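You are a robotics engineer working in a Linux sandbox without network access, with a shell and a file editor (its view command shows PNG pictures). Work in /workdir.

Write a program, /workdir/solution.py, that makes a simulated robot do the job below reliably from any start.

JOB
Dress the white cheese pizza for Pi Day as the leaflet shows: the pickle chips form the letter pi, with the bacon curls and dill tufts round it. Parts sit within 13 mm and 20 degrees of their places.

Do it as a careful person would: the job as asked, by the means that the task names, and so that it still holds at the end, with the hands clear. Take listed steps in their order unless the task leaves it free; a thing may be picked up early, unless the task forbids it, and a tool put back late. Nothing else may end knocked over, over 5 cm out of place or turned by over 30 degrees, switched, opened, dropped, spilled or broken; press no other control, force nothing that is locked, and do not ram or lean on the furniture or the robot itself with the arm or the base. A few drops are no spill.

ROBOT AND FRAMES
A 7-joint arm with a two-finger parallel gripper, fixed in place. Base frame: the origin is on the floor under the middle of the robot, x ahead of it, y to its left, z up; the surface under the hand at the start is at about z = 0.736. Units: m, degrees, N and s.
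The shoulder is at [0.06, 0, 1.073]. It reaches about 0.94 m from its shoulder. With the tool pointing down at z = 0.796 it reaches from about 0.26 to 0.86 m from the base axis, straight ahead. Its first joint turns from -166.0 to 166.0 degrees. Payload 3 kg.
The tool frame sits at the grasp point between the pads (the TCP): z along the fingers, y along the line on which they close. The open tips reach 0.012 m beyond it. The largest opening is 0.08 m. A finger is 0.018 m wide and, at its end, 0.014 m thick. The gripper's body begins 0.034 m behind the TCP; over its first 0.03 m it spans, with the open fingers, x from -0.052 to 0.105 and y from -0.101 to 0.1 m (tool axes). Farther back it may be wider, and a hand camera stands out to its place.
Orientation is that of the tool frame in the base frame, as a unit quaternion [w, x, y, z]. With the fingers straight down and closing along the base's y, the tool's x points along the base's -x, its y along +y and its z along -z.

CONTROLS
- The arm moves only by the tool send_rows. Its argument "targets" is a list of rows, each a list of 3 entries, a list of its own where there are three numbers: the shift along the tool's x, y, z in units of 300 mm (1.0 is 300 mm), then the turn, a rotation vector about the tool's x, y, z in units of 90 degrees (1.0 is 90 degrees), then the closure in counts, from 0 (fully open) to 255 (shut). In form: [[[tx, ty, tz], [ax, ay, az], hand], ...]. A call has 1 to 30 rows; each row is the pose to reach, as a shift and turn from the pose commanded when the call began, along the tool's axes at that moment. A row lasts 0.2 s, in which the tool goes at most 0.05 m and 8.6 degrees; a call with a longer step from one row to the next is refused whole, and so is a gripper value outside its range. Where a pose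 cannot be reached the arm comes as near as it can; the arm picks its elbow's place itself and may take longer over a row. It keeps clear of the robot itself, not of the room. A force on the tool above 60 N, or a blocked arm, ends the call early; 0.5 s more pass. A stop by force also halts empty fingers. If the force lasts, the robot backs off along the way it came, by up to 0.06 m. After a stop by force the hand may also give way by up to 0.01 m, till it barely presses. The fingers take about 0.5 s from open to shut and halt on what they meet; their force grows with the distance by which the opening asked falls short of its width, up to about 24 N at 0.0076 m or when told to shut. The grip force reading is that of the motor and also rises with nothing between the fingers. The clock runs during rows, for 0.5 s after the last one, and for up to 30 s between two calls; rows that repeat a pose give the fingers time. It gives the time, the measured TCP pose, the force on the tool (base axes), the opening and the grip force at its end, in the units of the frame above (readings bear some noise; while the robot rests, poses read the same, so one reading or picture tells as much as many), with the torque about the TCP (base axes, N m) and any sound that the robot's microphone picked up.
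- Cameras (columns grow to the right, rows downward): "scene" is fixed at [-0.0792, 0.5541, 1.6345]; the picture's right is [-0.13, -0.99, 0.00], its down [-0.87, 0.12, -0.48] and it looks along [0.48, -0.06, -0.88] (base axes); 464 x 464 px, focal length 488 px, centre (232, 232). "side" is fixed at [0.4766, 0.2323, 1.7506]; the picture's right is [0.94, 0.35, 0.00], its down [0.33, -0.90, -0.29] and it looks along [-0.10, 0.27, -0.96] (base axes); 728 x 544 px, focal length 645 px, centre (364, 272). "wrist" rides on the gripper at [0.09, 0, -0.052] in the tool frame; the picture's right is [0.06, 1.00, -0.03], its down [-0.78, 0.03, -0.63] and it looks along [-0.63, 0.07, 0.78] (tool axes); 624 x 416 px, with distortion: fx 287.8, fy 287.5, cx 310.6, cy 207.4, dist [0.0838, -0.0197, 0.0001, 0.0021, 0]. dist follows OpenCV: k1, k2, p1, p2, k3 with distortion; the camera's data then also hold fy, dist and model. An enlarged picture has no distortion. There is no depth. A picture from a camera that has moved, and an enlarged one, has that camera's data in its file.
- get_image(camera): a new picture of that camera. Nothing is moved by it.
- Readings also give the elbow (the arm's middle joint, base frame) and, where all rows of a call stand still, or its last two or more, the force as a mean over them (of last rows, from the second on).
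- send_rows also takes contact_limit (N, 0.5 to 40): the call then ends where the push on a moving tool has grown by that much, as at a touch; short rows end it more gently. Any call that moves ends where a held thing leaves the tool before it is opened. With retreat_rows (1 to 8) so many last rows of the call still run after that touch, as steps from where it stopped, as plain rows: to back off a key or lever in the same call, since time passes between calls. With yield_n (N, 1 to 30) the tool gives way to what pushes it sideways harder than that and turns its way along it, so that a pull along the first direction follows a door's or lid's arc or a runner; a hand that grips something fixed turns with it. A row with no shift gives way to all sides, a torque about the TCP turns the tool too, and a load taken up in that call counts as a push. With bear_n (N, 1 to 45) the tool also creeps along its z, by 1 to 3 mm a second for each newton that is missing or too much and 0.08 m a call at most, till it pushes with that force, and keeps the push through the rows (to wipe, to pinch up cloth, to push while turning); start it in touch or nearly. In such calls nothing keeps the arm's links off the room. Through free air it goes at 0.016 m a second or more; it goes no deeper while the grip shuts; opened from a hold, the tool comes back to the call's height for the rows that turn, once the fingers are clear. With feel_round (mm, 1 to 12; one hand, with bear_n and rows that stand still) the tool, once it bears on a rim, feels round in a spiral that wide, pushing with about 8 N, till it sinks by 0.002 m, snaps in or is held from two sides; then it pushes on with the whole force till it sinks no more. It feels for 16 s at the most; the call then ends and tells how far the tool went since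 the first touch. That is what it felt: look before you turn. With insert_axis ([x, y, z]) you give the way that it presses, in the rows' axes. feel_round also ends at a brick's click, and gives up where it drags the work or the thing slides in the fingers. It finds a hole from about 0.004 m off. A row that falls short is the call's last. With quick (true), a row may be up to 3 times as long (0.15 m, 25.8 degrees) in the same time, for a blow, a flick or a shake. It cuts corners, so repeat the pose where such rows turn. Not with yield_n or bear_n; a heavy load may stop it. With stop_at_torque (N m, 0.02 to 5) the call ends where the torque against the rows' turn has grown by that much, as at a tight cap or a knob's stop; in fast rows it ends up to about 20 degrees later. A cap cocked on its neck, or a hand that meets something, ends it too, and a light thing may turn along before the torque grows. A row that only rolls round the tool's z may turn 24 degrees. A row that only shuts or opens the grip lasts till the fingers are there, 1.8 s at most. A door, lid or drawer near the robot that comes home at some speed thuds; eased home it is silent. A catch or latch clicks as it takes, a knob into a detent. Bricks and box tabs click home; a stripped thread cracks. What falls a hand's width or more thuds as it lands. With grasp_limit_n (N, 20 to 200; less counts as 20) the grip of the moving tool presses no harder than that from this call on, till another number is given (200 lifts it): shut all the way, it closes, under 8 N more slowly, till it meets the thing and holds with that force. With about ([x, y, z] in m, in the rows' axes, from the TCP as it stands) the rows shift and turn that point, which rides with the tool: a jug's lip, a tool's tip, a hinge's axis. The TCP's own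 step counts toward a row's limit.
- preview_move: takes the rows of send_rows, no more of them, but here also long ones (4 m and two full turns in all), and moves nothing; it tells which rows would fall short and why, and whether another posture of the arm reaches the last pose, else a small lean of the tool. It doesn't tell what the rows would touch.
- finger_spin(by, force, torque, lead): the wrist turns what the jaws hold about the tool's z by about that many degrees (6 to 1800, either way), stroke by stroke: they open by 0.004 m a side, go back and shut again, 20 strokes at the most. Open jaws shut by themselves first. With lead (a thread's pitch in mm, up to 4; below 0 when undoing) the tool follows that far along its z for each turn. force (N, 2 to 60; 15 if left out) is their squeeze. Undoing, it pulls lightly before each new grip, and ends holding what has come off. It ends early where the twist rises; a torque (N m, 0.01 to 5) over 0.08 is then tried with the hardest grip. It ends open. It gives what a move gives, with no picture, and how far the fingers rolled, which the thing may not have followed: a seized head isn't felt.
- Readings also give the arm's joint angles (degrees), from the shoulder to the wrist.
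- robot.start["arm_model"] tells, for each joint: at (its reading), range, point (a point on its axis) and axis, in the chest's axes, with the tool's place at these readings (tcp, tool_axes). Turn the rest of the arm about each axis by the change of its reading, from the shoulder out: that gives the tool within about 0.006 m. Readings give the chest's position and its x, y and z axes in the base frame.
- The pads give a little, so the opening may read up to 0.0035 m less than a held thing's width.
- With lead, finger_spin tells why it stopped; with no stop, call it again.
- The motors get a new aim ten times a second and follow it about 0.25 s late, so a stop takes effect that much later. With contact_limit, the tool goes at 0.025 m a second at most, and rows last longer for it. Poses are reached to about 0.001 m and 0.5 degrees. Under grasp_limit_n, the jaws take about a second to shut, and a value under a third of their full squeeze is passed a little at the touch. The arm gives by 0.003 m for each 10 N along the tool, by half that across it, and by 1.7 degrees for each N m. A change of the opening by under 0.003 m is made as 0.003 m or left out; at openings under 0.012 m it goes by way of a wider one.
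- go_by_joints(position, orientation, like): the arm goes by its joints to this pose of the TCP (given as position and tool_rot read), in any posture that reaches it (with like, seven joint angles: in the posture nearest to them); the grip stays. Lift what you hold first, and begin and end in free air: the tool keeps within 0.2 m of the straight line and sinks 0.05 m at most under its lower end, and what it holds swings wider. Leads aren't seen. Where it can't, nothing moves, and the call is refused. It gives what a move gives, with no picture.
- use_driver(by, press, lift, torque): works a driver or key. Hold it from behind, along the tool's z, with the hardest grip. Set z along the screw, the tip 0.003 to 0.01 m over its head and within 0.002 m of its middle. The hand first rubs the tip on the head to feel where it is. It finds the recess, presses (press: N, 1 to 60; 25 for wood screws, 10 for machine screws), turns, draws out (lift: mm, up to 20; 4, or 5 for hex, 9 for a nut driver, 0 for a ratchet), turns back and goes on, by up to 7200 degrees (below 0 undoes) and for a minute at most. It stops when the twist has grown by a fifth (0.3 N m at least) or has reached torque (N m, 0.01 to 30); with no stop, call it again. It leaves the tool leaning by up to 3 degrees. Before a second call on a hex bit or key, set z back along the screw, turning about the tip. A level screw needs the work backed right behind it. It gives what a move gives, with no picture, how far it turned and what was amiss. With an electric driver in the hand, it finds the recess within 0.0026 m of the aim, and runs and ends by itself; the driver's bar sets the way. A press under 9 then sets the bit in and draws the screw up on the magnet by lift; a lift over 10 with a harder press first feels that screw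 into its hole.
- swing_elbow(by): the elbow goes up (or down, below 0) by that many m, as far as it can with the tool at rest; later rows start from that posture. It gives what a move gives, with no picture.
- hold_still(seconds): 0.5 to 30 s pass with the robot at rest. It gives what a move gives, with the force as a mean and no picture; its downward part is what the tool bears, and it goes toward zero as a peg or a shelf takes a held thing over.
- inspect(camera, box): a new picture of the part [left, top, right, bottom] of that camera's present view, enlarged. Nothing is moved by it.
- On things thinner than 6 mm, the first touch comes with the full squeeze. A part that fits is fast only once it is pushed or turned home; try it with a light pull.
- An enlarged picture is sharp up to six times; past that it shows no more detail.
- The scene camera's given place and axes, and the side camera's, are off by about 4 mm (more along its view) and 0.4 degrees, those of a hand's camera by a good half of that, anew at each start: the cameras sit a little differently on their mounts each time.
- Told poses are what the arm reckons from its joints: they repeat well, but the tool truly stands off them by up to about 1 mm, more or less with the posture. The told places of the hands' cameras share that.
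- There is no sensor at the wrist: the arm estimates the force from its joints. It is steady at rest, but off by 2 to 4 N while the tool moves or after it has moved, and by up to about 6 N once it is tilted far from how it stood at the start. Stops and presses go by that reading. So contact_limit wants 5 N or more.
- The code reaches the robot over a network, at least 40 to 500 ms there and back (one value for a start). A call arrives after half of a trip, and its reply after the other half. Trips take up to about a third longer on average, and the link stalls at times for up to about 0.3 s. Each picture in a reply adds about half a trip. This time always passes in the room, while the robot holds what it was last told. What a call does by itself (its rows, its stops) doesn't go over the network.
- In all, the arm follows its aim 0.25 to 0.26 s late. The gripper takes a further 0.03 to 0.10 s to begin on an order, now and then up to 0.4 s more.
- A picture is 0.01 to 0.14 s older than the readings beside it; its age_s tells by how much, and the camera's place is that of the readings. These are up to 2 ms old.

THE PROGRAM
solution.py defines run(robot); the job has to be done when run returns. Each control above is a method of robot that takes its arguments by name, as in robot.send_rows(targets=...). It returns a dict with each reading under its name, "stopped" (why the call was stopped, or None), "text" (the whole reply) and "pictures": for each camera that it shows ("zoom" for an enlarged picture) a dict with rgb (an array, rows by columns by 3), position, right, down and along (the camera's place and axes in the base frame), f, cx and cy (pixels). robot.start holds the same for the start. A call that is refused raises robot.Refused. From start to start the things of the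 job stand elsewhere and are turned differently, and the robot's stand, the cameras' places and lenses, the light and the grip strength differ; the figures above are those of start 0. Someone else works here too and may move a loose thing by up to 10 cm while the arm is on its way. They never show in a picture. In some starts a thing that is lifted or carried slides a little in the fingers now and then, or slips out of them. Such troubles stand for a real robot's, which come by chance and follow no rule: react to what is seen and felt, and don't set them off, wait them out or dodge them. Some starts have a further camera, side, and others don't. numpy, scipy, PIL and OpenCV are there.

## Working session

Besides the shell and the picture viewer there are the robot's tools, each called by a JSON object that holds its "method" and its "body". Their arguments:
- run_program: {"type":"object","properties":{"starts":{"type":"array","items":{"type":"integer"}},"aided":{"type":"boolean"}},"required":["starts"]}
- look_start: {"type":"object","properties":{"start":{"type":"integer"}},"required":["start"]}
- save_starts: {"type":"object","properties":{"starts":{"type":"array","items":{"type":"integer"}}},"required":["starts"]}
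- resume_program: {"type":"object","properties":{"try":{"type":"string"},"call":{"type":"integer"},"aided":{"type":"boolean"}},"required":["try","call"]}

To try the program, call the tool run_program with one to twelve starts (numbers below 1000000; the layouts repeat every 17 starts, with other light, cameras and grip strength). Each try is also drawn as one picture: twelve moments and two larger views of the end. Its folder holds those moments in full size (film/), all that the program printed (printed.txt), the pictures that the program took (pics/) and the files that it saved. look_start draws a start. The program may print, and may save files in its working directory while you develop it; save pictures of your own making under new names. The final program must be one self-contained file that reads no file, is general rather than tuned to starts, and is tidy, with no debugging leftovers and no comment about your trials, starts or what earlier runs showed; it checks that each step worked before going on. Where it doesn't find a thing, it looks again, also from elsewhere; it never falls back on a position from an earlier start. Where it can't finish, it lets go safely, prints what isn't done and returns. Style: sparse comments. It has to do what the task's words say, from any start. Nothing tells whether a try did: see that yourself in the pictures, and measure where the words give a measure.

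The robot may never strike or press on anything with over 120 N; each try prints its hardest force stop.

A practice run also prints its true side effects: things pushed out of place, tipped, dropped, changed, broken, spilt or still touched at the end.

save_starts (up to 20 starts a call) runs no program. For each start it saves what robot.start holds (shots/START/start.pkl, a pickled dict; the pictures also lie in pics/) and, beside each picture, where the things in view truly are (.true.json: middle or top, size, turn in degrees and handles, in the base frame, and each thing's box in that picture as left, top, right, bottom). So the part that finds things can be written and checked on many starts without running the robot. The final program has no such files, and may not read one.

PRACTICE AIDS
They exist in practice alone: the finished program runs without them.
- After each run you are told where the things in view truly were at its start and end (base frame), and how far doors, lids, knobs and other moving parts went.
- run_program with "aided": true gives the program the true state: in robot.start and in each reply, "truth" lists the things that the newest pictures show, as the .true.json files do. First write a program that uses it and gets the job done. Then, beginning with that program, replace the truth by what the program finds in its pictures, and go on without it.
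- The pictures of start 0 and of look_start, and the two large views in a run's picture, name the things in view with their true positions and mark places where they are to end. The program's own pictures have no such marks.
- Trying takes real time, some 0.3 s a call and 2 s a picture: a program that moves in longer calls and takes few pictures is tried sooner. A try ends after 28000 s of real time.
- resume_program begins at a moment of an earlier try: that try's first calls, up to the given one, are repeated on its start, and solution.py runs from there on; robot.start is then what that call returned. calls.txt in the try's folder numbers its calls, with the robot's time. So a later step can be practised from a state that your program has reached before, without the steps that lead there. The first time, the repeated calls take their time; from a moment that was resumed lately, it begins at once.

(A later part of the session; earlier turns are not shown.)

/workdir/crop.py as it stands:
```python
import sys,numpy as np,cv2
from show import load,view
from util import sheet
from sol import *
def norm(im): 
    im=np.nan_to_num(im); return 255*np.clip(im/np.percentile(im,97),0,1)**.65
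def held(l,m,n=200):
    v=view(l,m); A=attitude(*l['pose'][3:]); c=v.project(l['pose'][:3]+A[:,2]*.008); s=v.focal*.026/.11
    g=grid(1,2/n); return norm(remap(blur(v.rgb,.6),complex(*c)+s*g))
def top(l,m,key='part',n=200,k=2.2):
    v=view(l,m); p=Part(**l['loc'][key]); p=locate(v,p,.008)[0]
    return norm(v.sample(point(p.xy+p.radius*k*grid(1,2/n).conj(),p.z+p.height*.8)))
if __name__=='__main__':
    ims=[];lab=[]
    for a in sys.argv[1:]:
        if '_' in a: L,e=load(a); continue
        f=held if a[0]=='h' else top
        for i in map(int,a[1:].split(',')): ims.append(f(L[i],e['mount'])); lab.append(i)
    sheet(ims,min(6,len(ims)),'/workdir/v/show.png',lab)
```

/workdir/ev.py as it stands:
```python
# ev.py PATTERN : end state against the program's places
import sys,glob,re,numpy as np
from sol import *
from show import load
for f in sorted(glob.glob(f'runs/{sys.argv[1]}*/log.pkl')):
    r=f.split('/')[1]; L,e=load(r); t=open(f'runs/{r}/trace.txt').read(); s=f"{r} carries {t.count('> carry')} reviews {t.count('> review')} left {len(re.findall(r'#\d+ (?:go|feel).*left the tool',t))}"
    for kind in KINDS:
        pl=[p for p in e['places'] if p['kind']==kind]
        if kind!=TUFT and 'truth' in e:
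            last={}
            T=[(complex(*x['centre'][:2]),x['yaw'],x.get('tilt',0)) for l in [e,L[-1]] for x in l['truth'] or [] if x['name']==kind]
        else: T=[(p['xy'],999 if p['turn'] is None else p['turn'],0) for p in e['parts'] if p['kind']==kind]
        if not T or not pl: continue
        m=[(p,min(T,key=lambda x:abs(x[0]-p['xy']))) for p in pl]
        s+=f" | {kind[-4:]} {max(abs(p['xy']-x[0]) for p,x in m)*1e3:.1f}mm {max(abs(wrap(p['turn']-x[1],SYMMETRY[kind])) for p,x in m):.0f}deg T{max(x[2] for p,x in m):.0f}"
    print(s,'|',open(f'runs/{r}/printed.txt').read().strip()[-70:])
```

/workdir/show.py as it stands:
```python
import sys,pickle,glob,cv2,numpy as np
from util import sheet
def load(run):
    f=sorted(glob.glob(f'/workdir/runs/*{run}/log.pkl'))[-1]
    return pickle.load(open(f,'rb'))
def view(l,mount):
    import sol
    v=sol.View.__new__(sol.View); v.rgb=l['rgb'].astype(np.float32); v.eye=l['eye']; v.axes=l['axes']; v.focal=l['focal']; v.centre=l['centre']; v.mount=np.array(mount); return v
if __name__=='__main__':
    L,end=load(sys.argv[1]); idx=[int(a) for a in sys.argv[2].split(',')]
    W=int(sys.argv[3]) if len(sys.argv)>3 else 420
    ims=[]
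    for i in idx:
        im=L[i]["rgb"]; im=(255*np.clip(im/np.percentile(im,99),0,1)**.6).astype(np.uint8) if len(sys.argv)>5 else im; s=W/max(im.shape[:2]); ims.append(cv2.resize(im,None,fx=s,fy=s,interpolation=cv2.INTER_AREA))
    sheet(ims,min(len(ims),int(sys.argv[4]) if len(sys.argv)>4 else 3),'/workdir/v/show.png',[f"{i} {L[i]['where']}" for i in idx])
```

View /workdir/runs/063_start84/film.png

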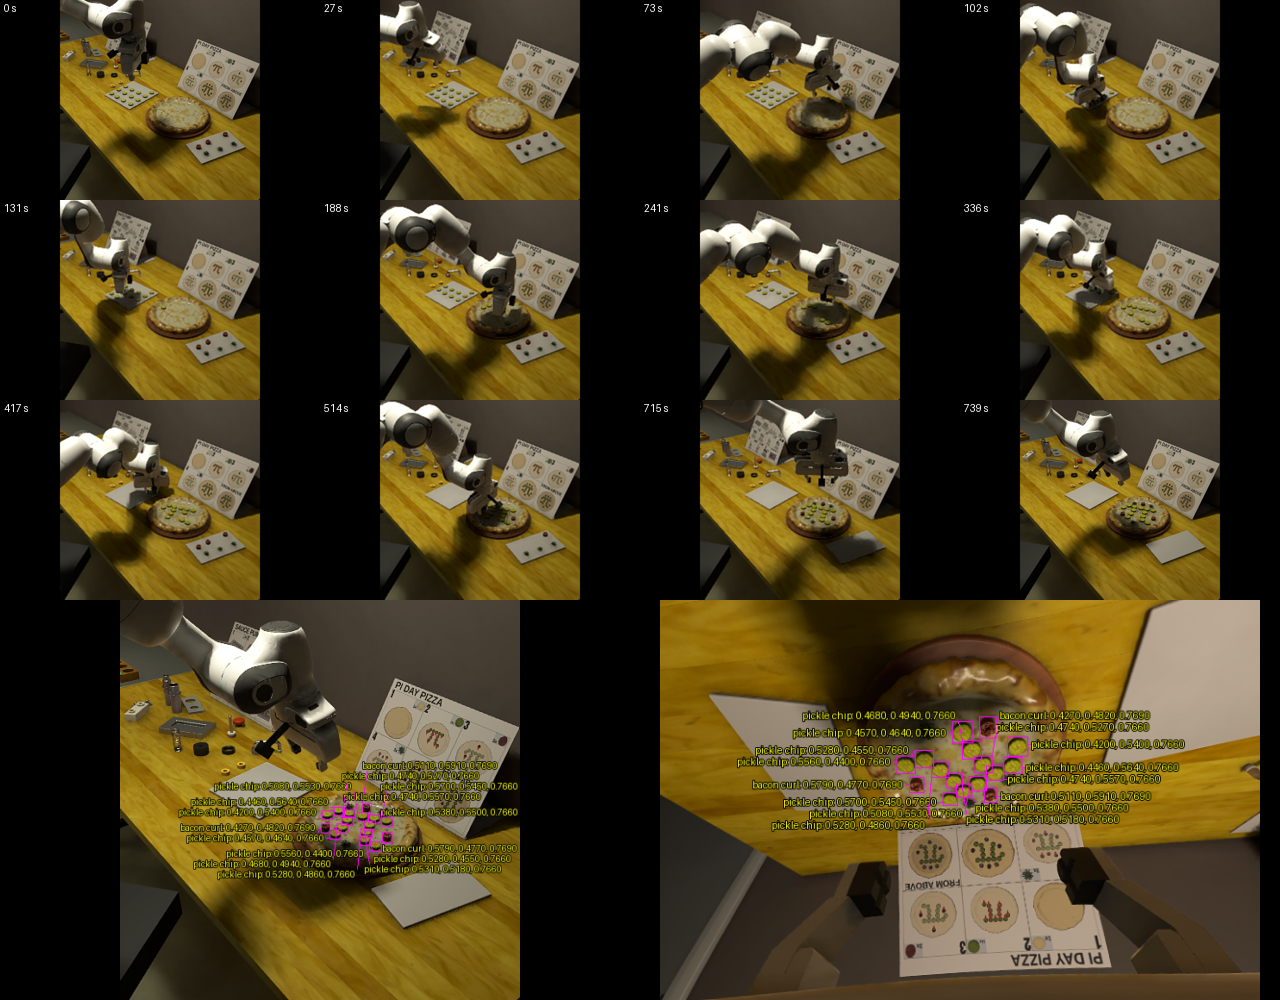

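{"method": "run_program", "body": {"starts": [87,88,89,90,91,92,93,94,95,96,97,98], "aided": true}}

```text
start 87: the program ran to its end; ended at 615 s after 405 calls; force stops 0; side effects: none; picture: runs/064_start87/film.png
truly, at the start (base frame, m): pickle chip middle [0.275, 0.597, 0.752], turned -28.0 degrees; pickle chip middle [0.228, 0.625, 0.752], turned -76.0 degrees; pickle chip middle [0.184, 0.654, 0.752], turned 164.0 degrees; pickle chip middle [0.143, 0.685, 0.752], turned -129.0 degrees; pickle chip middle [0.304, 0.643, 0.752], turned 109.0 degrees; pickle chip middle [0.26, 0.67, 0.752], turned -36.0 degrees; pickle chip middle [0.215, 0.699, 0.752], turned -14.0 degrees; pickle chip middle [0.172, 0.732, 0.752], turned 169.0 degrees; pickle chip middle [0.335, 0.687, 0.752], turned -132.0 degrees; pickle chip middle [0.291, 0.716, 0.752], turned 153.0 degrees; pickle chip middle [0.245, 0.743, 0.752], turned -33.0 degrees; pickle chip middle [0.201, 0.774, 0.752], turned -97.0 degrees; pickle chip middle [0.364, 0.73, 0.752], turned -160.0 degrees; bacon curl middle [0.674, 0.342, 0.755], turned -110.0 degrees; bacon curl middle [0.702, 0.384, 0.755], turned 114.0 degrees; bacon curl middle [0.782, 0.416, 0.755], turned -116.0 degrees
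truly, at the end (base frame, m): pickle chip middle [0.402, 0.51, 0.772], turned -4.0 degrees; pickle chip middle [0.427, 0.537, 0.772], turned 178.0 degrees; pickle chip middle [0.54, 0.421, 0.772], turned 171.0 degrees; pickle chip middle [0.548, 0.525, 0.772], turned 176.0 degrees; pickle chip middle [0.512, 0.433, 0.772], turned 178.0 degrees; pickle chip middle [0.486, 0.528, 0.772], turned 2.0 degrees; pickle chip middle [0.517, 0.526, 0.772], turned -2.0 degrees; pickle chip middle [0.457, 0.53, 0.772], turned 177.0 degrees; pickle chip middle [0.442, 0.437, 0.772], turned 177.0 degrees; pickle chip middle [0.452, 0.469, 0.772], turned 177.0 degrees; pickle chip middle [0.51, 0.464, 0.772], turned -2.0 degrees; pickle chip middle [0.457, 0.5, 0.772], turned 177.0 degrees; pickle chip middle [0.512, 0.496, 0.772], turned 177.0 degrees; bacon curl middle [0.563, 0.458, 0.775], turned -1.0 degrees; bacon curl middle [0.411, 0.454, 0.775], turned -5.0 degrees; bacon curl middle [0.489, 0.566, 0.775], turned -1.0 degrees
The pizza is dressed.

start 88: the program ran to its end; ended at 623 s after 448 calls; force stops 0; side effects: none; picture: runs/064_start88/film.png
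truly, at the start (base frame, m): pickle chip middle [0.294, 0.597, 0.757], turned -37.0 degrees; pickle chip middle [0.246, 0.637, 0.757], turned -84.0 degrees; pickle chip middle [0.202, 0.677, 0.757], turned 155.0 degrees; pickle chip middle [0.162, 0.718, 0.757], turned -138.0 degrees; pickle chip middle [0.335, 0.644, 0.757], turned 101.0 degrees; pickle chip middle [0.29, 0.682, 0.757], turned -45.0 degrees; pickle chip middle [0.244, 0.722, 0.757], turned -22.0 degrees; pickle chip middle [0.201, 0.766, 0.757], turned 161.0 degrees; pickle chip middle [0.377, 0.688, 0.757], turned -141.0 degrees; pickle chip middle [0.333, 0.728, 0.757], turned 144.0 degrees; pickle chip middle [0.286, 0.766, 0.757], turned -41.0 degrees; pickle chip middle [0.241, 0.808, 0.757], turned -106.0 degrees; pickle chip middle [0.417, 0.731, 0.757], turned -169.0 degrees; bacon curl middle [0.704, 0.275, 0.76], turned -156.0 degrees; bacon curl middle [0.734, 0.302, 0.76], turned 3.0 degrees; bacon curl middle [0.764, 0.367, 0.76], turned -90.0 degrees
truly, at the end (base frame, m): pickle chip middle [0.469, 0.515, 0.778], turned -34.0 degrees; pickle chip middle [0.502, 0.527, 0.778], turned -27.0 degrees; pickle chip middle [0.554, 0.379, 0.778], turned 148.0 degrees; pickle chip middle [0.578, 0.484, 0.778], turned 152.0 degrees; pickle chip middle [0.532, 0.405, 0.778], turned 152.0 degrees; pickle chip middle [0.526, 0.51, 0.778], turned -30.0 degrees; pickle chip middle [0.552, 0.497, 0.778], turned -28.0 degrees; pickle chip middle [0.475, 0.436, 0.778], turned 152.0 degrees; pickle chip middle [0.604, 0.469, 0.778], turned 152.0 degrees; pickle chip middle [0.496, 0.458, 0.778], turned 153.0 degrees; pickle chip middle [0.547, 0.431, 0.778], turned -28.0 degrees; pickle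 chip middle [0.514, 0.484, 0.778], turned -29.0 degrees; pickle chip middle [0.562, 0.459, 0.778], turned 152.0 degrees; bacon curl middle [0.59, 0.403, 0.78], turned -32.0 degrees; bacon curl middle [0.455, 0.462, 0.78], turned -28.0 degrees; bacon curl middle [0.571, 0.531, 0.78], turned -27.0 degrees
The pizza is dressed.

start 89: the program ran to its end; ended at 670 s after 450 calls; force stops 0; side effects: none; picture: runs/064_start89/film.png
truly, at the start (base frame, m): pickle chip middle [0.368, 0.586, 0.756], turned -38.0 degrees; pickle chip middle [0.32, 0.628, 0.756], turned -86.0 degrees; pickle chip middle [0.276, 0.67, 0.756], turned 154.0 degrees; pickle chip middle [0.235, 0.712, 0.756], turned -139.0 degrees; pickle chip middle [0.41, 0.632, 0.756], turned 99.0 degrees; pickle chip middle [0.366, 0.672, 0.756], turned -46.0 degrees; pickle chip middle [0.32, 0.714, 0.756], turned -24.0 degrees; pickle chip middle [0.277, 0.76, 0.756], turned 159.0 degrees; pickle chip middle [0.454, 0.676, 0.756], turned -142.0 degrees; pickle chip middle [0.41, 0.718, 0.756], turned 143.0 degrees; pickle chip middle [0.363, 0.758, 0.756], turned -43.0 degrees; pickle chip middle [0.319, 0.802, 0.756], turned -107.0 degrees; pickle chip middle [0.496, 0.719, 0.756], turned -170.0 degrees; bacon curl middle [0.681, 0.189, 0.757], turned 140.0 degrees; bacon curl middle [0.73, 0.224, 0.757], turned -115.0 degrees; bacon curl middle [0.766, 0.305, 0.757], turned -115.0 degrees
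truly, at the end (base frame, m): pickle chip middle [0.595, 0.486, 0.775], turned -97.0 degrees; pickle chip middle [0.615, 0.464, 0.775], turned -97.0 degrees; pickle chip middle [0.5, 0.36, 0.775], turned 78.0 degrees; pickle chip middle [0.553, 0.442, 0.775], turned -96.0 degrees; pickle chip middle [0.513, 0.387, 0.775], turned 83.0 degrees; pickle chip middle [0.524, 0.454, 0.775], turned -98.0 degrees; pickle chip middle [0.601, 0.376, 0.775], turned -97.0 degrees; pickle chip middle [0.574, 0.383, 0.775], turned 83.0 degrees; pickle chip middle [0.607, 0.405, 0.775], turned -96.0 degrees; pickle chip middle [0.612, 0.436, 0.775], turned -91.0 degrees; pickle chip middle [0.581, 0.436, 0.775], turned 84.0 degrees; pickle chip middle [0.544, 0.388, 0.775], turned 83.0 degrees; pickle chip middle [0.598, 0.347, 0.775], turned -98.0 degrees; bacon curl middle [0.538, 0.339, 0.777], turned -99.0 degrees; bacon curl middle [0.642, 0.399, 0.777], turned -95.0 degrees; bacon curl middle [0.541, 0.481, 0.777], turned -89.0 degrees
The pizza is dressed.

start 90: the program ran to its end; ended at 635 s after 440 calls; force stops 0; side effects: none; picture: runs/064_start90/film.png
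truly, at the start (base frame, m): pickle chip middle [0.27, 0.586, 0.745], turned -28.0 degrees; pickle chip middle [0.215, 0.619, 0.745], turned -75.0 degrees; pickle chip middle [0.164, 0.652, 0.745], turned 164.0 degrees; pickle chip middle [0.116, 0.687, 0.745], turned -129.0 degrees; pickle chip middle [0.304, 0.64, 0.745], turned 110.0 degrees; pickle chip middle [0.253, 0.671, 0.745], turned -36.0 degrees; pickle chip middle [0.2, 0.704, 0.745], turned -13.0 degrees; pickle chip middle [0.149, 0.742, 0.745], turned 170.0 degrees; pickle chip middle [0.339, 0.692, 0.745], turned -132.0 degrees; pickle chip middle [0.288, 0.725, 0.745], turned 153.0 degrees; pickle chip middle [0.234, 0.756, 0.745], turned -32.0 degrees; pickle chip middle [0.182, 0.792, 0.745], turned -96.0 degrees; pickle chip middle [0.373, 0.742, 0.745], turned -160.0 degrees; bacon curl middle [0.665, 0.337, 0.747], turned -137.0 degrees; bacon curl middle [0.716, 0.375, 0.747], turned 151.0 degrees; bacon curl middle [0.785, 0.417, 0.747], turned -129.0 degrees
truly, at the end (base frame, m): pickle chip middle [0.422, 0.586, 0.765], turned -15.0 degrees; pickle chip middle [0.448, 0.602, 0.765], turned -16.0 degrees; pickle chip middle [0.544, 0.462, 0.765], turned 164.0 degrees; pickle chip middle [0.574, 0.567, 0.765], turned 165.0 degrees; pickle chip middle [0.517, 0.481, 0.765], turned 162.0 degrees; pickle chip middle [0.511, 0.584, 0.765], turned -16.0 degrees; pickle chip middle [0.543, 0.575, 0.765], turned -13.0 degrees; pickle chip middle [0.476, 0.56, 0.765], turned 165.0 degrees; pickle chip middle [0.481, 0.594, 0.765], turned 165.0 degrees; pickle chip middle [0.464, 0.529, 0.765], turned 164.0 degrees; pickle chip middle [0.448, 0.502, 0.765], turned -15.0 degrees; pickle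 chip middle [0.532, 0.545, 0.765], turned 165.0 degrees; pickle chip middle [0.523, 0.515, 0.765], turned 165.0 degrees; bacon curl middle [0.572, 0.498, 0.767], turned -14.0 degrees; bacon curl middle [0.417, 0.527, 0.767], turned -17.0 degrees; bacon curl middle [0.521, 0.625, 0.767], turned -16.0 degrees
The pizza is dressed.

start 91: the program ran to its end; ended at 686 s after 392 calls; force stops 0; side effects: none; picture: runs/064_start91/film.png
truly, at the start (base frame, m): pickle chip middle [0.291, 0.514, 0.762], turned -56.0 degrees; pickle chip middle [0.261, 0.563, 0.762], turned -104.0 degrees; pickle chip middle [0.235, 0.612, 0.762], turned 136.0 degrees; pickle chip middle [0.212, 0.66, 0.762], turned -157.0 degrees; pickle chip middle [0.34, 0.542, 0.762], turned 81.0 degrees; pickle chip middle [0.313, 0.589, 0.762], turned -64.0 degrees; pickle chip middle [0.285, 0.637, 0.762], turned -42.0 degrees; pickle chip middle [0.261, 0.689, 0.762], turned 141.0 degrees; pickle chip middle [0.39, 0.568, 0.762], turned -160.0 degrees; pickle chip middle [0.364, 0.616, 0.762], turned 125.0 degrees; pickle chip middle [0.335, 0.664, 0.762], turned -61.0 degrees; pickle chip middle [0.309, 0.714, 0.762], turned -125.0 degrees; pickle chip middle [0.438, 0.593, 0.762], turned 172.0 degrees; bacon curl middle [0.606, 0.148, 0.765], turned -11.0 degrees; bacon curl middle [0.67, 0.201, 0.765], turned -141.0 degrees; bacon curl middle [0.687, 0.253, 0.765], turned -69.0 degrees
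truly, at the end (base frame, m): pickle chip middle [0.539, 0.504, 0.784], turned -50.0 degrees; pickle chip middle [0.576, 0.503, 0.784], turned -50.0 degrees; pickle chip middle [0.559, 0.363, 0.784], turned 135.0 degrees; pickle chip middle [0.615, 0.451, 0.784], turned 130.0 degrees; pickle chip middle [0.569, 0.33, 0.784], turned 129.0 degrees; pickle chip middle [0.635, 0.424, 0.784], turned -51.0 degrees; pickle chip middle [0.594, 0.477, 0.784], turned -50.0 degrees; pickle chip middle [0.569, 0.453, 0.784], turned 130.0 degrees; pickle chip middle [0.657, 0.4, 0.784], turned 135.0 degrees; pickle chip middle [0.512, 0.421, 0.784], turned 130.0 degrees; pickle chip middle [0.582, 0.386, 0.784], turned -49.0 degrees; pickle chip middle [0.607, 0.407, 0.784], turned 130.0 degrees; pickle chip middle [0.542, 0.435, 0.784], turned 130.0 degrees; bacon curl middle [0.613, 0.342, 0.787], turned -50.0 degrees; bacon curl middle [0.502, 0.455, 0.787], turned -49.0 degrees; bacon curl middle [0.645, 0.476, 0.787], turned -50.0 degrees
The pizza is dressed.

start 92: the program ran to its end; ended at 627 s after 440 calls; force stops 0; side effects: none; picture: runs/064_start92/film.png
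truly, at the start (base frame, m): pickle chip middle [0.184, 0.595, 0.749], turned -35.0 degrees; pickle chip middle [0.138, 0.629, 0.749], turned -82.0 degrees; pickle chip middle [0.096, 0.664, 0.749], turned 157.0 degrees; pickle chip middle [0.058, 0.7, 0.749], turned -136.0 degrees; pickle chip middle [0.219, 0.639, 0.749], turned 103.0 degrees; pickle chip middle [0.177, 0.672, 0.749], turned -43.0 degrees; pickle chip middle [0.133, 0.707, 0.749], turned -20.0 degrees; pickle chip middle [0.092, 0.746, 0.749], turned 163.0 degrees; pickle chip middle [0.256, 0.681, 0.749], turned -138.0 degrees; pickle chip middle [0.214, 0.716, 0.749], turned 147.0 degrees; pickle chip middle [0.17, 0.749, 0.749], turned -39.0 degrees; pickle chip middle [0.127, 0.786, 0.749], turned -103.0 degrees; pickle chip middle [0.291, 0.722, 0.749], turned -166.0 degrees; bacon curl middle [0.698, 0.306, 0.752], turned -141.0 degrees; bacon curl middle [0.717, 0.363, 0.752], turned 51.0 degrees; bacon curl middle [0.74, 0.417, 0.752], turned 155.0 degrees
truly, at the end (base frame, m): pickle chip middle [0.388, 0.546, 0.77], turned -21.0 degrees; pickle chip middle [0.417, 0.556, 0.77], turned -19.0 degrees; pickle chip middle [0.466, 0.436, 0.77], turned 160.0 degrees; pickle chip middle [0.533, 0.508, 0.77], turned 160.0 degrees; pickle chip middle [0.49, 0.416, 0.77], turned 155.0 degrees; pickle chip middle [0.502, 0.525, 0.77], turned -20.0 degrees; pickle chip middle [0.473, 0.535, 0.77], turned -17.0 degrees; pickle chip middle [0.402, 0.465, 0.77], turned 159.0 degrees; pickle chip middle [0.445, 0.548, 0.77], turned 159.0 degrees; pickle chip middle [0.421, 0.491, 0.77], turned 159.0 degrees; pickle chip middle [0.474, 0.469, 0.77], turned -21.0 degrees; pickle chip middle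 [0.434, 0.519, 0.77], turned 160.0 degrees; pickle chip middle [0.487, 0.498, 0.77], turned 159.0 degrees; bacon curl middle [0.525, 0.448, 0.772], turned -21.0 degrees; bacon curl middle [0.378, 0.489, 0.772], turned -20.0 degrees; bacon curl middle [0.488, 0.572, 0.772], turned -22.0 degrees
The pizza is dressed.

start 93: the program ran to its end; ended at 553 s after 386 calls; force stops 0; side effects: none; picture: runs/064_start93/film.png
truly, at the start (base frame, m): pickle chip middle [0.184, 0.565, 0.752], turned -41.0 degrees; pickle chip middle [0.144, 0.603, 0.752], turned -88.0 degrees; pickle chip middle [0.107, 0.64, 0.752], turned 152.0 degrees; pickle chip middle [0.074, 0.678, 0.752], turned -142.0 degrees; pickle chip middle [0.222, 0.604, 0.752], turned 97.0 degrees; pickle chip middle [0.185, 0.639, 0.752], turned -49.0 degrees; pickle chip middle [0.147, 0.677, 0.752], turned -26.0 degrees; pickle chip middle [0.111, 0.718, 0.752], turned 157.0 degrees; pickle chip middle [0.261, 0.64, 0.752], turned -144.0 degrees; pickle chip middle [0.225, 0.678, 0.752], turned 141.0 degrees; pickle chip middle [0.185, 0.714, 0.752], turned -45.0 degrees; pickle chip middle [0.148, 0.753, 0.752], turned -109.0 degrees; pickle chip middle [0.298, 0.676, 0.752], turned -172.0 degrees; bacon curl middle [0.614, 0.254, 0.755], turned 72.0 degrees; bacon curl middle [0.641, 0.339, 0.755], turned -106.0 degrees; bacon curl middle [0.68, 0.383, 0.755], turned 45.0 degrees
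truly, at the end (base frame, m): pickle chip middle [0.462, 0.579, 0.772], turned -80.0 degrees; pickle chip middle [0.488, 0.564, 0.772], turned -75.0 degrees; pickle chip middle [0.421, 0.456, 0.772], turned 101.0 degrees; pickle chip middle [0.495, 0.535, 0.772], turned -76.0 degrees; pickle chip middle [0.417, 0.426, 0.772], turned 97.0 degrees; pickle chip middle [0.408, 0.52, 0.772], turned -77.0 degrees; pickle chip middle [0.5, 0.506, 0.772], turned -79.0 degrees; pickle chip middle [0.515, 0.447, 0.772], turned 103.0 degrees; pickle chip middle [0.437, 0.522, 0.772], turned -75.0 degrees; pickle chip middle [0.466, 0.526, 0.772], turned 105.0 degrees; pickle chip middle [0.478, 0.474, 0.772], turned -77.0 degrees; pickle chip middle [0.45, 0.467, 0.772], turned -79.0 degrees; pickle chip middle [0.508, 0.478, 0.772], turned 104.0 degrees; bacon curl middle [0.463, 0.417, 0.774], turned -76.0 degrees; bacon curl middle [0.537, 0.514, 0.774], turned -75.0 degrees; bacon curl middle [0.414, 0.553, 0.774], turned -77.0 degrees
The pizza is dressed.

start 94: the program ran to its end; ended at 1240 s after 927 calls; force stops 0; side effects: none; picture: runs/064_start94/film.png
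truly, at the start (base frame, m): pickle chip middle [0.283, 0.511, 0.751], turned -41.0 degrees; pickle chip middle [0.243, 0.55, 0.751], turned -89.0 degrees; pickle chip middle [0.207, 0.588, 0.751], turned 151.0 degrees; pickle chip middle [0.173, 0.628, 0.751], turned -142.0 degrees; pickle chip middle [0.323, 0.55, 0.751], turned 96.0 degrees; pickle chip middle [0.285, 0.586, 0.751], turned -49.0 degrees; pickle chip middle [0.247, 0.625, 0.751], turned -27.0 degrees; pickle chip middle [0.212, 0.668, 0.751], turned 156.0 degrees; pickle chip middle [0.363, 0.586, 0.751], turned -145.0 degrees; pickle chip middle [0.327, 0.625, 0.751], turned 140.0 degrees; pickle chip middle [0.287, 0.663, 0.751], turned -46.0 degrees; pickle chip middle [0.25, 0.703, 0.751], turned -110.0 degrees; pickle chip middle [0.402, 0.622, 0.751], turned -173.0 degrees; bacon curl middle [0.751, 0.191, 0.753], turned 19.0 degrees; bacon curl middle [0.778, 0.285, 0.753], turned 137.0 degrees; bacon curl middle [0.773, 0.324, 0.753], turned -8.0 degrees
truly, at the end (base frame, m): pickle chip middle [0.636, 0.504, 0.77], turned -109.0 degrees; pickle chip middle [0.65, 0.479, 0.77], turned -108.0 degrees; pickle chip middle [0.52, 0.4, 0.77], turned 70.0 degrees; pickle chip middle [0.584, 0.468, 0.77], turned -111.0 degrees; pickle chip middle [0.537, 0.427, 0.77], turned 72.0 degrees; pickle chip middle [0.56, 0.485, 0.77], turned -108.0 degrees; pickle chip middle [0.641, 0.45, 0.77], turned -108.0 degrees; pickle chip middle [0.593, 0.408, 0.77], turned -107.0 degrees; pickle chip middle [0.621, 0.396, 0.77], turned -107.0 degrees; pickle chip middle [0.631, 0.424, 0.77], turned 72.0 degrees; pickle chip middle [0.612, 0.367, 0.77], turned -109.0 degrees; pickle chip middle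 [0.567, 0.416, 0.77], turned -107.0 degrees; pickle chip middle [0.612, 0.457, 0.77], turned -104.0 degrees; bacon curl middle [0.551, 0.368, 0.772], turned -109.0 degrees; bacon curl middle [0.665, 0.411, 0.772], turned -108.0 degrees; bacon curl middle [0.582, 0.509, 0.772], turned -108.0 degrees
Stopped, as some parts could not be put right. Not done: 1 x dill tuft.

start 95: the program ran to its end; ended at 603 s after 442 calls; force stops 0; side effects: none; picture: runs/064_start95/film.png
truly, at the start (base frame, m): pickle chip middle [0.339, 0.561, 0.754], turned -55.0 degrees; pickle chip middle [0.309, 0.608, 0.754], turned -103.0 degrees; pickle chip middle [0.282, 0.655, 0.754], turned 137.0 degrees; pickle chip middle [0.259, 0.702, 0.754], turned -156.0 degrees; pickle chip middle [0.387, 0.589, 0.754], turned 83.0 degrees; pickle chip middle [0.359, 0.634, 0.754], turned -63.0 degrees; pickle chip middle [0.331, 0.682, 0.754], turned -41.0 degrees; pickle chip middle [0.306, 0.732, 0.754], turned 143.0 degrees; pickle chip middle [0.436, 0.616, 0.754], turned -159.0 degrees; pickle chip middle [0.409, 0.662, 0.754], turned 126.0 degrees; pickle chip middle [0.379, 0.709, 0.754], turned -59.0 degrees; pickle chip middle [0.353, 0.757, 0.754], turned -124.0 degrees; pickle chip middle [0.482, 0.641, 0.754], turned 173.0 degrees; bacon curl middle [0.757, 0.202, 0.757], turned -110.0 degrees; bacon curl middle [0.8, 0.239, 0.757], turned -158.0 degrees; bacon curl middle [0.851, 0.315, 0.757], turned -118.0 degrees
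truly, at the end (base frame, m): pickle chip middle [0.581, 0.503, 0.776], turned -98.0 degrees; pickle chip middle [0.606, 0.474, 0.776], turned -100.0 degrees; pickle chip middle [0.487, 0.394, 0.776], turned 82.0 degrees; pickle chip middle [0.579, 0.346, 0.776], turned -99.0 degrees; pickle chip middle [0.471, 0.367, 0.776], turned 80.0 degrees; pickle chip middle [0.597, 0.444, 0.776], turned -101.0 degrees; pickle chip middle [0.59, 0.412, 0.776], turned -98.0 degrees; pickle chip middle [0.501, 0.467, 0.776], turned 81.0 degrees; pickle chip middle [0.585, 0.379, 0.776], turned -100.0 degrees; pickle chip middle [0.552, 0.388, 0.776], turned 80.0 degrees; pickle chip middle [0.531, 0.454, 0.776], turned -100.0 degrees; pickle chip middle [0.521, 0.394, 0.776], turned -98.0 degrees; pickle chip middle [0.563, 0.445, 0.776], turned -99.0 degrees; bacon curl middle [0.51, 0.344, 0.778], turned -101.0 degrees; bacon curl middle [0.63, 0.404, 0.778], turned -101.0 degrees; bacon curl middle [0.52, 0.498, 0.778], turned -99.0 degrees
The pizza is dressed.

start 96: the program ran to its end; ended at 603 s after 399 calls; force stops 0; side effects: none; picture: runs/064_start96/film.png
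truly, at the start (base frame, m): pickle chip middle [0.211, 0.597, 0.746], turned -43.0 degrees; pickle chip middle [0.169, 0.639, 0.746], turned -90.0 degrees; pickle chip middle [0.131, 0.682, 0.746], turned 149.0 degrees; pickle chip middle [0.096, 0.724, 0.746], turned -144.0 degrees; pickle chip middle [0.254, 0.638, 0.746], turned 95.0 degrees; pickle chip middle [0.215, 0.678, 0.746], turned -51.0 degrees; pickle chip middle [0.175, 0.72, 0.746], turned -28.0 degrees; pickle chip middle [0.138, 0.766, 0.746], turned 155.0 degrees; pickle chip middle [0.298, 0.676, 0.746], turned -146.0 degrees; pickle chip middle [0.26, 0.718, 0.746], turned 138.0 degrees; pickle chip middle [0.219, 0.759, 0.746], turned -47.0 degrees; pickle chip middle [0.18, 0.803, 0.746], turned -111.0 degrees; pickle chip middle [0.34, 0.713, 0.746], turned -175.0 degrees; bacon curl middle [0.649, 0.306, 0.749], turned -69.0 degrees; bacon curl middle [0.675, 0.362, 0.749], turned -95.0 degrees; bacon curl middle [0.718, 0.372, 0.749], turned 15.0 degrees
truly, at the end (base frame, m): pickle chip middle [0.395, 0.549, 0.767], turned -26.0 degrees; pickle chip middle [0.427, 0.563, 0.767], turned 156.0 degrees; pickle chip middle [0.466, 0.437, 0.767], turned 155.0 degrees; pickle chip middle [0.536, 0.508, 0.767], turned 156.0 degrees; pickle chip middle [0.489, 0.414, 0.767], turned 151.0 degrees; pickle chip middle [0.453, 0.548, 0.767], turned -26.0 degrees; pickle chip middle [0.48, 0.537, 0.767], turned -25.0 degrees; pickle chip middle [0.477, 0.467, 0.767], turned 155.0 degrees; pickle chip middle [0.507, 0.52, 0.767], turned 154.0 degrees; pickle chip middle [0.405, 0.468, 0.767], turned 154.0 degrees; pickle chip middle [0.49, 0.495, 0.767], turned -26.0 degrees; pickle chip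 middle [0.44, 0.52, 0.767], turned 158.0 degrees; pickle chip middle [0.424, 0.494, 0.767], turned 157.0 degrees; bacon curl middle [0.523, 0.442, 0.769], turned -26.0 degrees; bacon curl middle [0.383, 0.495, 0.769], turned -26.0 degrees; bacon curl middle [0.496, 0.57, 0.769], turned -26.0 degrees
The pizza is dressed.

start 97: the program ran to its end; ended at 684 s after 405 calls; force stops 0; side effects: none; picture: runs/064_start97/film.png
truly, at the start (base frame, m): pickle chip middle [0.239, 0.605, 0.759], turned -38.0 degrees; pickle chip middle [0.194, 0.643, 0.759], turned -85.0 degrees; pickle chip middle [0.153, 0.682, 0.759], turned 154.0 degrees; pickle chip middle [0.115, 0.721, 0.759], turned -139.0 degrees; pickle chip middle [0.278, 0.649, 0.759], turned 100.0 degrees; pickle chip middle [0.236, 0.685, 0.759], turned -46.0 degrees; pickle chip middle [0.193, 0.723, 0.759], turned -23.0 degrees; pickle chip middle [0.153, 0.766, 0.759], turned 160.0 degrees; pickle chip middle [0.318, 0.69, 0.759], turned -141.0 degrees; pickle chip middle [0.277, 0.728, 0.759], turned 143.0 degrees; pickle chip middle [0.233, 0.765, 0.759], turned -42.0 degrees; pickle chip middle [0.191, 0.805, 0.759], turned -106.0 degrees; pickle chip middle [0.356, 0.73, 0.759], turned -170.0 degrees; bacon curl middle [0.593, 0.309, 0.762], turned 74.0 degrees; bacon curl middle [0.631, 0.324, 0.762], turned 92.0 degrees; bacon curl middle [0.669, 0.346, 0.762], turned -32.0 degrees
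truly, at the end (base frame, m): pickle chip middle [0.419, 0.506, 0.778], turned 11.0 degrees; pickle chip middle [0.436, 0.535, 0.778], turned -168.0 degrees; pickle chip middle [0.532, 0.457, 0.778], turned -170.0 degrees; pickle chip middle [0.523, 0.545, 0.778], turned -170.0 degrees; pickle chip middle [0.566, 0.451, 0.778], turned -172.0 degrees; pickle chip middle [0.465, 0.536, 0.778], turned 9.0 degrees; pickle chip middle [0.553, 0.55, 0.778], turned 14.0 degrees; pickle chip middle [0.473, 0.449, 0.778], turned -170.0 degrees; pickle chip middle [0.494, 0.54, 0.778], turned -169.0 degrees; pickle chip middle [0.475, 0.478, 0.778], turned -169.0 degrees; pickle chip middle [0.525, 0.515, 0.778], turned 10.0 degrees; pickle chip middle [0.53, 0.486, 0.778], turned -167.0 degrees; pickle chip middle [0.473, 0.507, 0.778], turned -169.0 degrees; bacon curl middle [0.577, 0.495, 0.78], turned 9.0 degrees; bacon curl middle [0.437, 0.455, 0.78], turned 8.0 degrees; bacon curl middle [0.487, 0.577, 0.78], turned 1.0 degrees
The pizza is dressed.

start 98: the program ran to its end; ended at 670 s after 386 calls; force stops 0; side effects: none; picture: runs/064_start98/film.png
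truly, at the start (base frame, m): pickle chip middle [0.293, 0.513, 0.747], turned -50.0 degrees; pickle chip middle [0.259, 0.558, 0.747], turned -98.0 degrees; pickle chip middle [0.229, 0.603, 0.747], turned 142.0 degrees; pickle chip middle [0.201, 0.648, 0.747], turned -151.0 degrees; pickle chip middle [0.339, 0.546, 0.747], turned 87.0 degrees; pickle chip middle [0.307, 0.589, 0.747], turned -58.0 degrees; pickle chip middle [0.275, 0.634, 0.747], turned -36.0 degrees; pickle chip middle [0.246, 0.682, 0.747], turned 147.0 degrees; pickle chip middle [0.385, 0.576, 0.747], turned -154.0 degrees; pickle chip middle [0.355, 0.621, 0.747], turned 131.0 degrees; pickle chip middle [0.321, 0.665, 0.747], turned -55.0 degrees; pickle chip middle [0.29, 0.711, 0.747], turned -119.0 degrees; pickle chip middle [0.43, 0.606, 0.747], turned 178.0 degrees; bacon curl middle [0.64, 0.197, 0.75], turned 118.0 degrees; bacon curl middle [0.695, 0.235, 0.75], turned -31.0 degrees; bacon curl middle [0.728, 0.28, 0.75], turned -136.0 degrees
truly, at the end (base frame, m): pickle chip middle [0.478, 0.495, 0.769], turned -35.0 degrees; pickle chip middle [0.514, 0.504, 0.769], turned 147.0 degrees; pickle chip middle [0.534, 0.366, 0.769], turned 145.0 degrees; pickle chip middle [0.591, 0.445, 0.769], turned 146.0 degrees; pickle chip middle [0.555, 0.338, 0.769], turned 145.0 degrees; pickle chip middle [0.538, 0.484, 0.769], turned -34.0 degrees; pickle chip middle [0.563, 0.465, 0.769], turned -35.0 degrees; pickle chip middle [0.57, 0.422, 0.769], turned 146.0 degrees; pickle chip middle [0.619, 0.425, 0.769], turned 146.0 degrees; pickle chip middle [0.551, 0.395, 0.769], turned 146.0 degrees; pickle chip middle [0.476, 0.408, 0.769], turned -34.0 degrees; pickle chip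 middle [0.521, 0.456, 0.769], turned 145.0 degrees; pickle chip middle [0.5, 0.429, 0.769], turned 146.0 degrees; bacon curl middle [0.592, 0.359, 0.772], turned -35.0 degrees; bacon curl middle [0.457, 0.437, 0.772], turned -34.0 degrees; bacon curl middle [0.588, 0.497, 0.772], turned -34.0 degrees
The pizza is dressed.
```

```bash
cd /workdir && python ev.py 064; python tr.py 064_start94 | grep -n "" | sed -n '/tuft/,$p' | cut -c1-330 | head -50
```

```text
064_start87 carries 20 reviews 3 left 0 | chip 6.3mm 6deg T0 | curl 1.4mm 3deg T0 | tuft 7.0mm 1deg T0 | The pizza is dressed.
064_start88 carries 22 reviews 4 left 0 | chip 3.9mm 5deg T0 | curl 0.9mm 3deg T0 | tuft 6.2mm 2deg T0 | The pizza is dressed.
064_start89 carries 23 reviews 3 left 0 | chip 6.1mm 7deg T0 | curl 3.4mm 9deg T0 | tuft 5.5mm 2deg T0 | The pizza is dressed.
064_start90 carries 23 reviews 3 left 0 | chip 6.5mm 3deg T0 | curl 2.0mm 2deg T0 | tuft 4.9mm 3deg T0 | The pizza is dressed.
064_start91 carries 19 reviews 3 left 0 | chip 4.4mm 6deg T0 | curl 2.5mm 2deg T0 | tuft 1.8mm 4deg T0 | The pizza is dressed.
064_start92 carries 21 reviews 4 left 0 | chip 7.1mm 5deg T0 | curl 2.7mm 2deg T0 | tuft 5.4mm 3deg T0 | The pizza is dressed.
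064_start93 carries 19 reviews 3 left 0 | chip 5.1mm 6deg T0 | curl 4.3mm 2deg T0 | tuft 2.9mm 1deg T0 | The pizza is dressed.
064_start94 carries 26 reviews 16 left 4 | chip 4.8mm 5deg T0 | curl 4.1mm 1deg T0 | tuft 149.5mm 1deg T0 | topped, as some parts could not be put right. Not done: 1 x dill tuft.
064_start95 carries 23 reviews 3 left 0 | chip 6.7mm 2deg T0 | curl 4.9mm 1deg T0 | tuft 3.0mm 1deg T0 | The pizza is dressed.
064_start96 carries 20 reviews 3 left 0 | chip 6.1mm 4deg T0 | curl 2.2mm 0deg T0 | tuft 6.3mm 1deg T0 | The pizza is dressed.
064_start97 carries 20 reviews 3 left 0 | chip 5.7mm 5deg T0 | curl 3.6mm 8deg T0 | tuft 5.2mm 3deg T0 | The pizza is dressed.
064_start98 carries 19 reviews 3 left 0 | chip 4.7mm 2deg T0 | curl 2.8mm 1deg T0 | tuft 3.3mm 1deg T0 | The pizza is dressed.
34:examine  <tuft .806,.183 tNone> @510s V136:.79/3 fringe 0.69@184/0.39
35:C tuft .804,.181 t184 > .669,.447 c6.2 y48>115 drop5 @514s V137:.77/1 f8.5 V138:.05/25 V140:.66/1
36:examine  <tuft .668,.448 tNone> @533s V141:.74/2 n0.62@249
37:examine  <tuft .835,.238 tNone> @535s V142:.80/4 n0.76@136
38:C tuft .834,.233 t136 > .731,.207 c10.3 y-1>-1 tilt7 @538s V143:.77/1 f10.7 V144:.01/30 V145:.75/0
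39:examine  <tuft .732,.207 tNone> @557s V146:.81/1 n0.74@140
40:C tuft .732,.206 t140 > .643,.372 c5.3 y3>114 drop5 @561s V147:.78/1 f9.3 V148:.03/30 V150:.72/2
41:examine  <tuft .643,.374 tNone> @582s V151:.74/1 n0.66@252
42:examine  <tuft .861,.298 tNone> @583s V152:.78/4 n0.76@353
43:C tuft .860,.294 t353 > .731,.207 c12.8 y218>215 tilt-23 @586s V153:.78/1 f9.6 V154:.13/20 V155:.76/3
44:examine  <tuft .734,.207 tNone> @604s V156:.79/0 n0.61@352
45:C tuft .734,.206 t352 > .522,.460 c3.4 y215>114 @606s V157:.77/2 f9.2 V158:.03/28 #444go:LEFT V160:.02/10
46:examine  <tuft .522,.460 tNone> @625s V161:.05/12 EXAMINE-NO CARRY-NO
47:review  @627s measure_pizza V163 <pizza 0.5922,0.4363 z0.7645 R0.1377 t251.0> survey parts [13, 3, 3] unknown 2 boards 2
48:examine  <curl .552,.366 t253> @643s V170:.83/1
49:examine  <curl .665,.410 t252> @646s V171:.79/1
50:examine  <curl .582,.508 t254> @648s V172:.79/2
51:examine  <tuft .645,.373 t252> @650s V173:.75/1 n0.77@252
52:examine  <tuft .664,.448 tNone> @652s V174:.71/5 n0.69@250
53:examine  <tuft .703,.228 tNone> @654s V175:.74/4 n0.26@202 V176:.74/0 n0.28@201 V177:.69/1 n0.24@207 V178:.75/1 n0.25@286 V179:.67/0 n0.23@292
54:settle  <tuft .699,.230 tNone> @670s
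55:examine  <tuft .699,.230 tNone> @670s V180:.61/0 n0.23@202 V181:.73/1 n0.25@286 V182:.75/1 n0.26@202 V183:.75/0 n0.28@286 V184:.75/0 n0.26@286
56:review  @680s measure_pizza V186 <pizza 0.5919,0.4363 z0.7645 R0.1377 t251.0> survey parts [13, 3, 3] unknown 1 boards 2
57:examine  <curl .552,.366 t252> @697s V193:.83/2
58:examine  <curl .665,.410 t251> @701s V194:.78/1
59:examine  <curl .582,.508 t253> @703s V195:.80/1
60:examine  <tuft .645,.373 t252> @705s V196:.75/2 n0.74@252
61:examine  <tuft .671,.446 t250> @707s V197:.72/2 n0.70@250
62:examine  <tuft .699,.230 tNone> @710s V198:.75/0 n0.27@201 V199:.74/0 n0.26@309 V200:.73/1 n0.25@286 V201:.76/1 n0.26@286 V202:.63/1 n0.24@202
63:settle  <tuft .699,.230 tNone> @726s
64:examine  <tuft .699,.230 tNone> @733s V203:.78/2 n0.34@60 V204:.78/2 n0.31@177 V205:.72/2 n0.33@177 V206:.78/0 n0.34@145 V207:.79/0 n0.31@177
65:C tuft .700,.233 tNone > .736,.207 c12.1 y154>151 @746s V208:.68/3 f3.2 #549go:LEFT V209:.68/1 PICK-NO CARRY-NO
66:review  @757s measure_pizza V211 <pizza 0.5922,0.4360 z0.7645 R0.1377 t251.0> survey parts [13, 3, 3] unknown 1 boards 2 #562stand_back:
67:examine  <curl .552,.366 t253> @776s V218:.82/1
68:examine  <curl .665,.410 t251> @779s V219:.78/1
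69:examine  <curl .582,.507 t252> @782s V220:.80/1
70:examine  <tuft .645,.373 t252> @783s V221:.74/2 n0.72@252
71:examine  <tuft .670,.446 t250> @785s V222:.72/2 n0.71@250
72:review  @787s measure_pizza V224 <pizza 0.5924,0.4360 z0.7645 R0.1377 t251.0> survey parts [13, 3, 3] unknown 1 boards 2
73:examine  <curl .552,.366 t253> @804s V231:.82/1
74:examine  <curl .665,.410 t252> @807s V232:.77/1
75:examine  <curl .582,.507 t253> @809s V233:.80/1
76:examine  <tuft .645,.373 t252> @811s V234:.74/1 n0.73@252
77:examine  <tuft .670,.446 t250> @812s V235:.72/2 n0.68@250
78:examine  <tuft .705,.231 tNone> @814s V236:.77/6 n0.38@324 V237:.76/1 n0.35@324 V238:.69/1 n0.32@324 V239:.78/2 n0.31@49 V240:.74/0 n0.33@324
79:settle  <tuft .699,.232 tNone> @830s
80:examine  <tuft .699,.232 tNone> @830s V241:.70/0 n0.33@324 V242:.76/1 n0.33@324 V243:.76/2 n0.37@324 V244:.76/1 n0.39@324 V245:.78/2 n0.32@324
81:review  @840s measure_pizza V247 <pizza 0.5919,0.4360 z0.7645 R0.1377 t251.0> survey parts [13, 3, 3] unknown 1 boards 2
82:examine  <curl .552,.366 t252> @858s V254:.82/1
83:examine  <curl .665,.410 t252> @860s V255:.81/2
```

```bash
cd /workdir && python crop.py 064_start94 t156 h154,158 t175,176,177,178,179,203,204,205,206,236,237,238,243,244,245; sed -n '/> carry  <tuft 0.73[34]/,/> review/p' runs/064_start94/trace.txt | head -24 | cut -c1-260
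```

```text
> carry  <tuft 0.7343,0.2069 z0.7467 t352> <tuft 0.5226,0.4603 z0.7645 t251> c3.4 y215>114 tilt0 drop0 @606s
    locate[pick] V157 fit 0.77 off -1.8-0.3j
  lower  [  0.7325   0.2066   0.7642 215.0613   0.    ] -> 0.0002
    #441 set_hand w20.2/17.9 f9.2 F[ 1.  2. -1.] q[  -1   54   22   86  -26   44 -183]  
    locate[pick] V158 fit 0.03 off -15.0-23.4j
  pick  <tuft 0.7343,0.2069 z0.7467 t352> 215.0613 0 -> True
    #444 go w18.4/17.9 f0.1 F[0. 0. 1.] q[   7   43   19   97  -19   43 -151] ODD ['stopped in row 4: the held thing left the tool; the commanded pose is now the measured one']
  pizza_stayed  V159 0.5226+0.4603j -> True
  lower  [  0.5226   0.4603   0.7835 114.0613   0.    ] -> 0.0004
    #449 set_hand w26.3/26.7 f0.0 F[-1.  2.  1.] q[ 37  42   8 102 -10  37 -63]  
    locate[carry] V160 fit 0.02 off -8.1+5.1j
> examine  <tuft 0.5226,0.4603 z0.7645 tNone> @625s
    locate[examine] V161 fit 0.05 off -11.1-3.9j
  examine  -> False
  carry  -> False
> review  @627s
```

View /workdir/v/show.png

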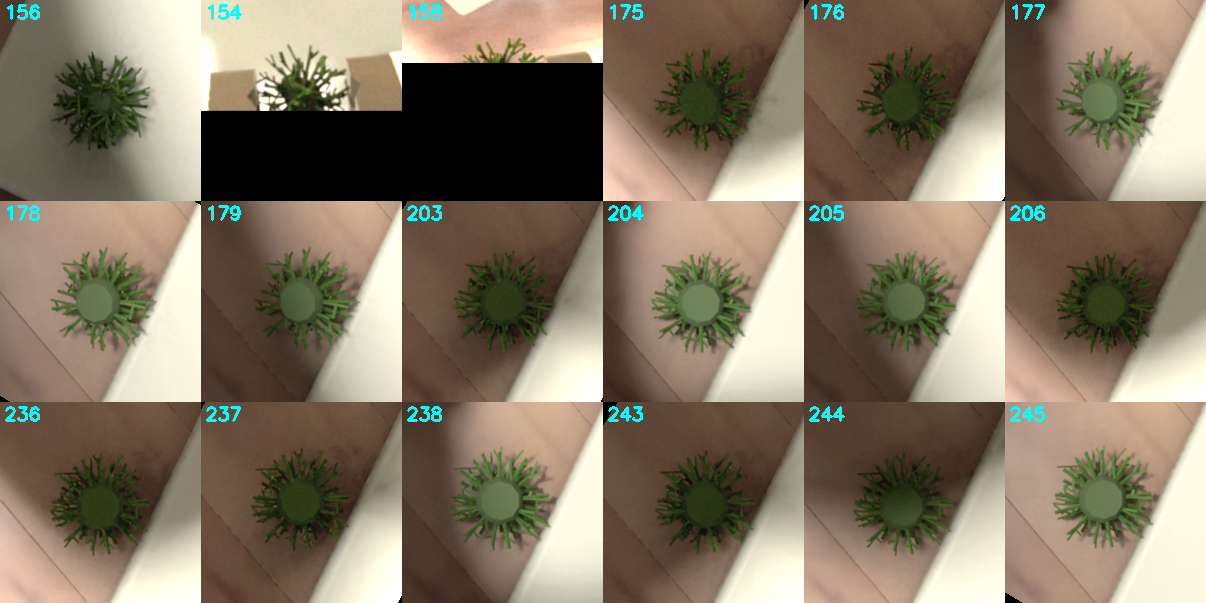

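```bash
cd /workdir && cat > t53.py <<'E'
import glob,re,sys
n={}
for f in sorted(sum((glob.glob(f'runs/{a}*/trace.txt') for a in sys.argv[1:]),[])):
    r=f.split('/')[1]; cur=None;k=0;g=''
    for l in open(f):
        if l.startswith('> carry'): cur=l; k+=1; kind=l.split()[2][1:]; n[kind]=n.get(kind,0)+1; st='lift'; g=''
        if l.startswith('  pick '): st='carry'
        if l.startswith('  pizza_stayed'): st='lower'
        if 'set_hand' in l and not g: g=' '.join(l.split()[2:4])
        if 'left the tool' in l and 'set_hand' not in l:
            print(r,k,kind,st,re.search(r'row \d+',l)[0],g,' '.join(cur.split()[5:6]+cur.split()[-5:]),open(f'runs/{r}/printed.txt').read()[-22:].strip())
print(n)
E
python t53.py 033 040 041 042 044 049 056 063 064
```

```text
033_start35 28 tuft carry row 5 w20.5/20.1 f3.9 t102> c2.0 y-27>135 tilt0 drop0 @1350s done: 1 x dill tuft.
033_start39 12 chip lift row 2 w24.0/25.7 f3.7 t82> c5.0 y195>97 tilt-13 drop0 @297s The pizza is dressed.
041_start50 20 tuft lift row 5 w21.8/19.8 f9.9 t328> c3.1 y21>46 tilt7 drop0 @599s The pizza is dressed.
044_start60 25 tuft carry row 13 w17.2/16.9 f3.0 t289> c2.9 y150>112 tilt0 drop0 @732s done: 1 x dill tuft.
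044_start64 26 tuft lower row 4 w22.6/19.8 f16.2 t114> c1.4 y163>14 tilt0 drop0 @907s done: 1 x dill tuft.
049_start64 4 chip carry row 7 w26.2/25.7 f3.0 t141> c1.3 y140>144 tilt0 drop0 @124s The pizza is dressed.
049_start67 16 curl lift row 1 w19.5/19.1 f22.3 t7> c3.3 y94>80 tilt0 drop0 @393s curl, 3 x dill tuft.
063_start73 14 chip carry row 5 w25.6/25.4 f2.3 t19> c6.7 y197>201 tilt-13 drop0 @336s The pizza is dressed.
063_start86 18 tuft lift row 7 w20.6/19.1 f9.9 t102> c5.0 y-35>127 tilt0 drop5 @515s The pizza is dressed.
064_start94 4 chip carry row 6 w23.0/22.9 f1.0 t95> c2.0 y94>70 tilt0 drop0 @127s done: 1 x dill tuft.
064_start94 23 tuft carry row 4 w20.2/17.9 f9.2 t352> c3.4 y215>114 tilt0 drop0 @606s done: 1 x dill tuft.
064_start94 24 tuft lift row 3 w18.4/17.9 f3.2 tNone> c12.1 y154>151 tilt0 drop0 @746s done: 1 x dill tuft.
064_start94 25 tuft lift row 2 w18.0/17.3 f5.0 tNone> c9.3 y-26>-29 tilt0 drop0 @962s done: 1 x dill tuft.
{'chip': 816, 'curl': 224, 'tuft': 243}
```

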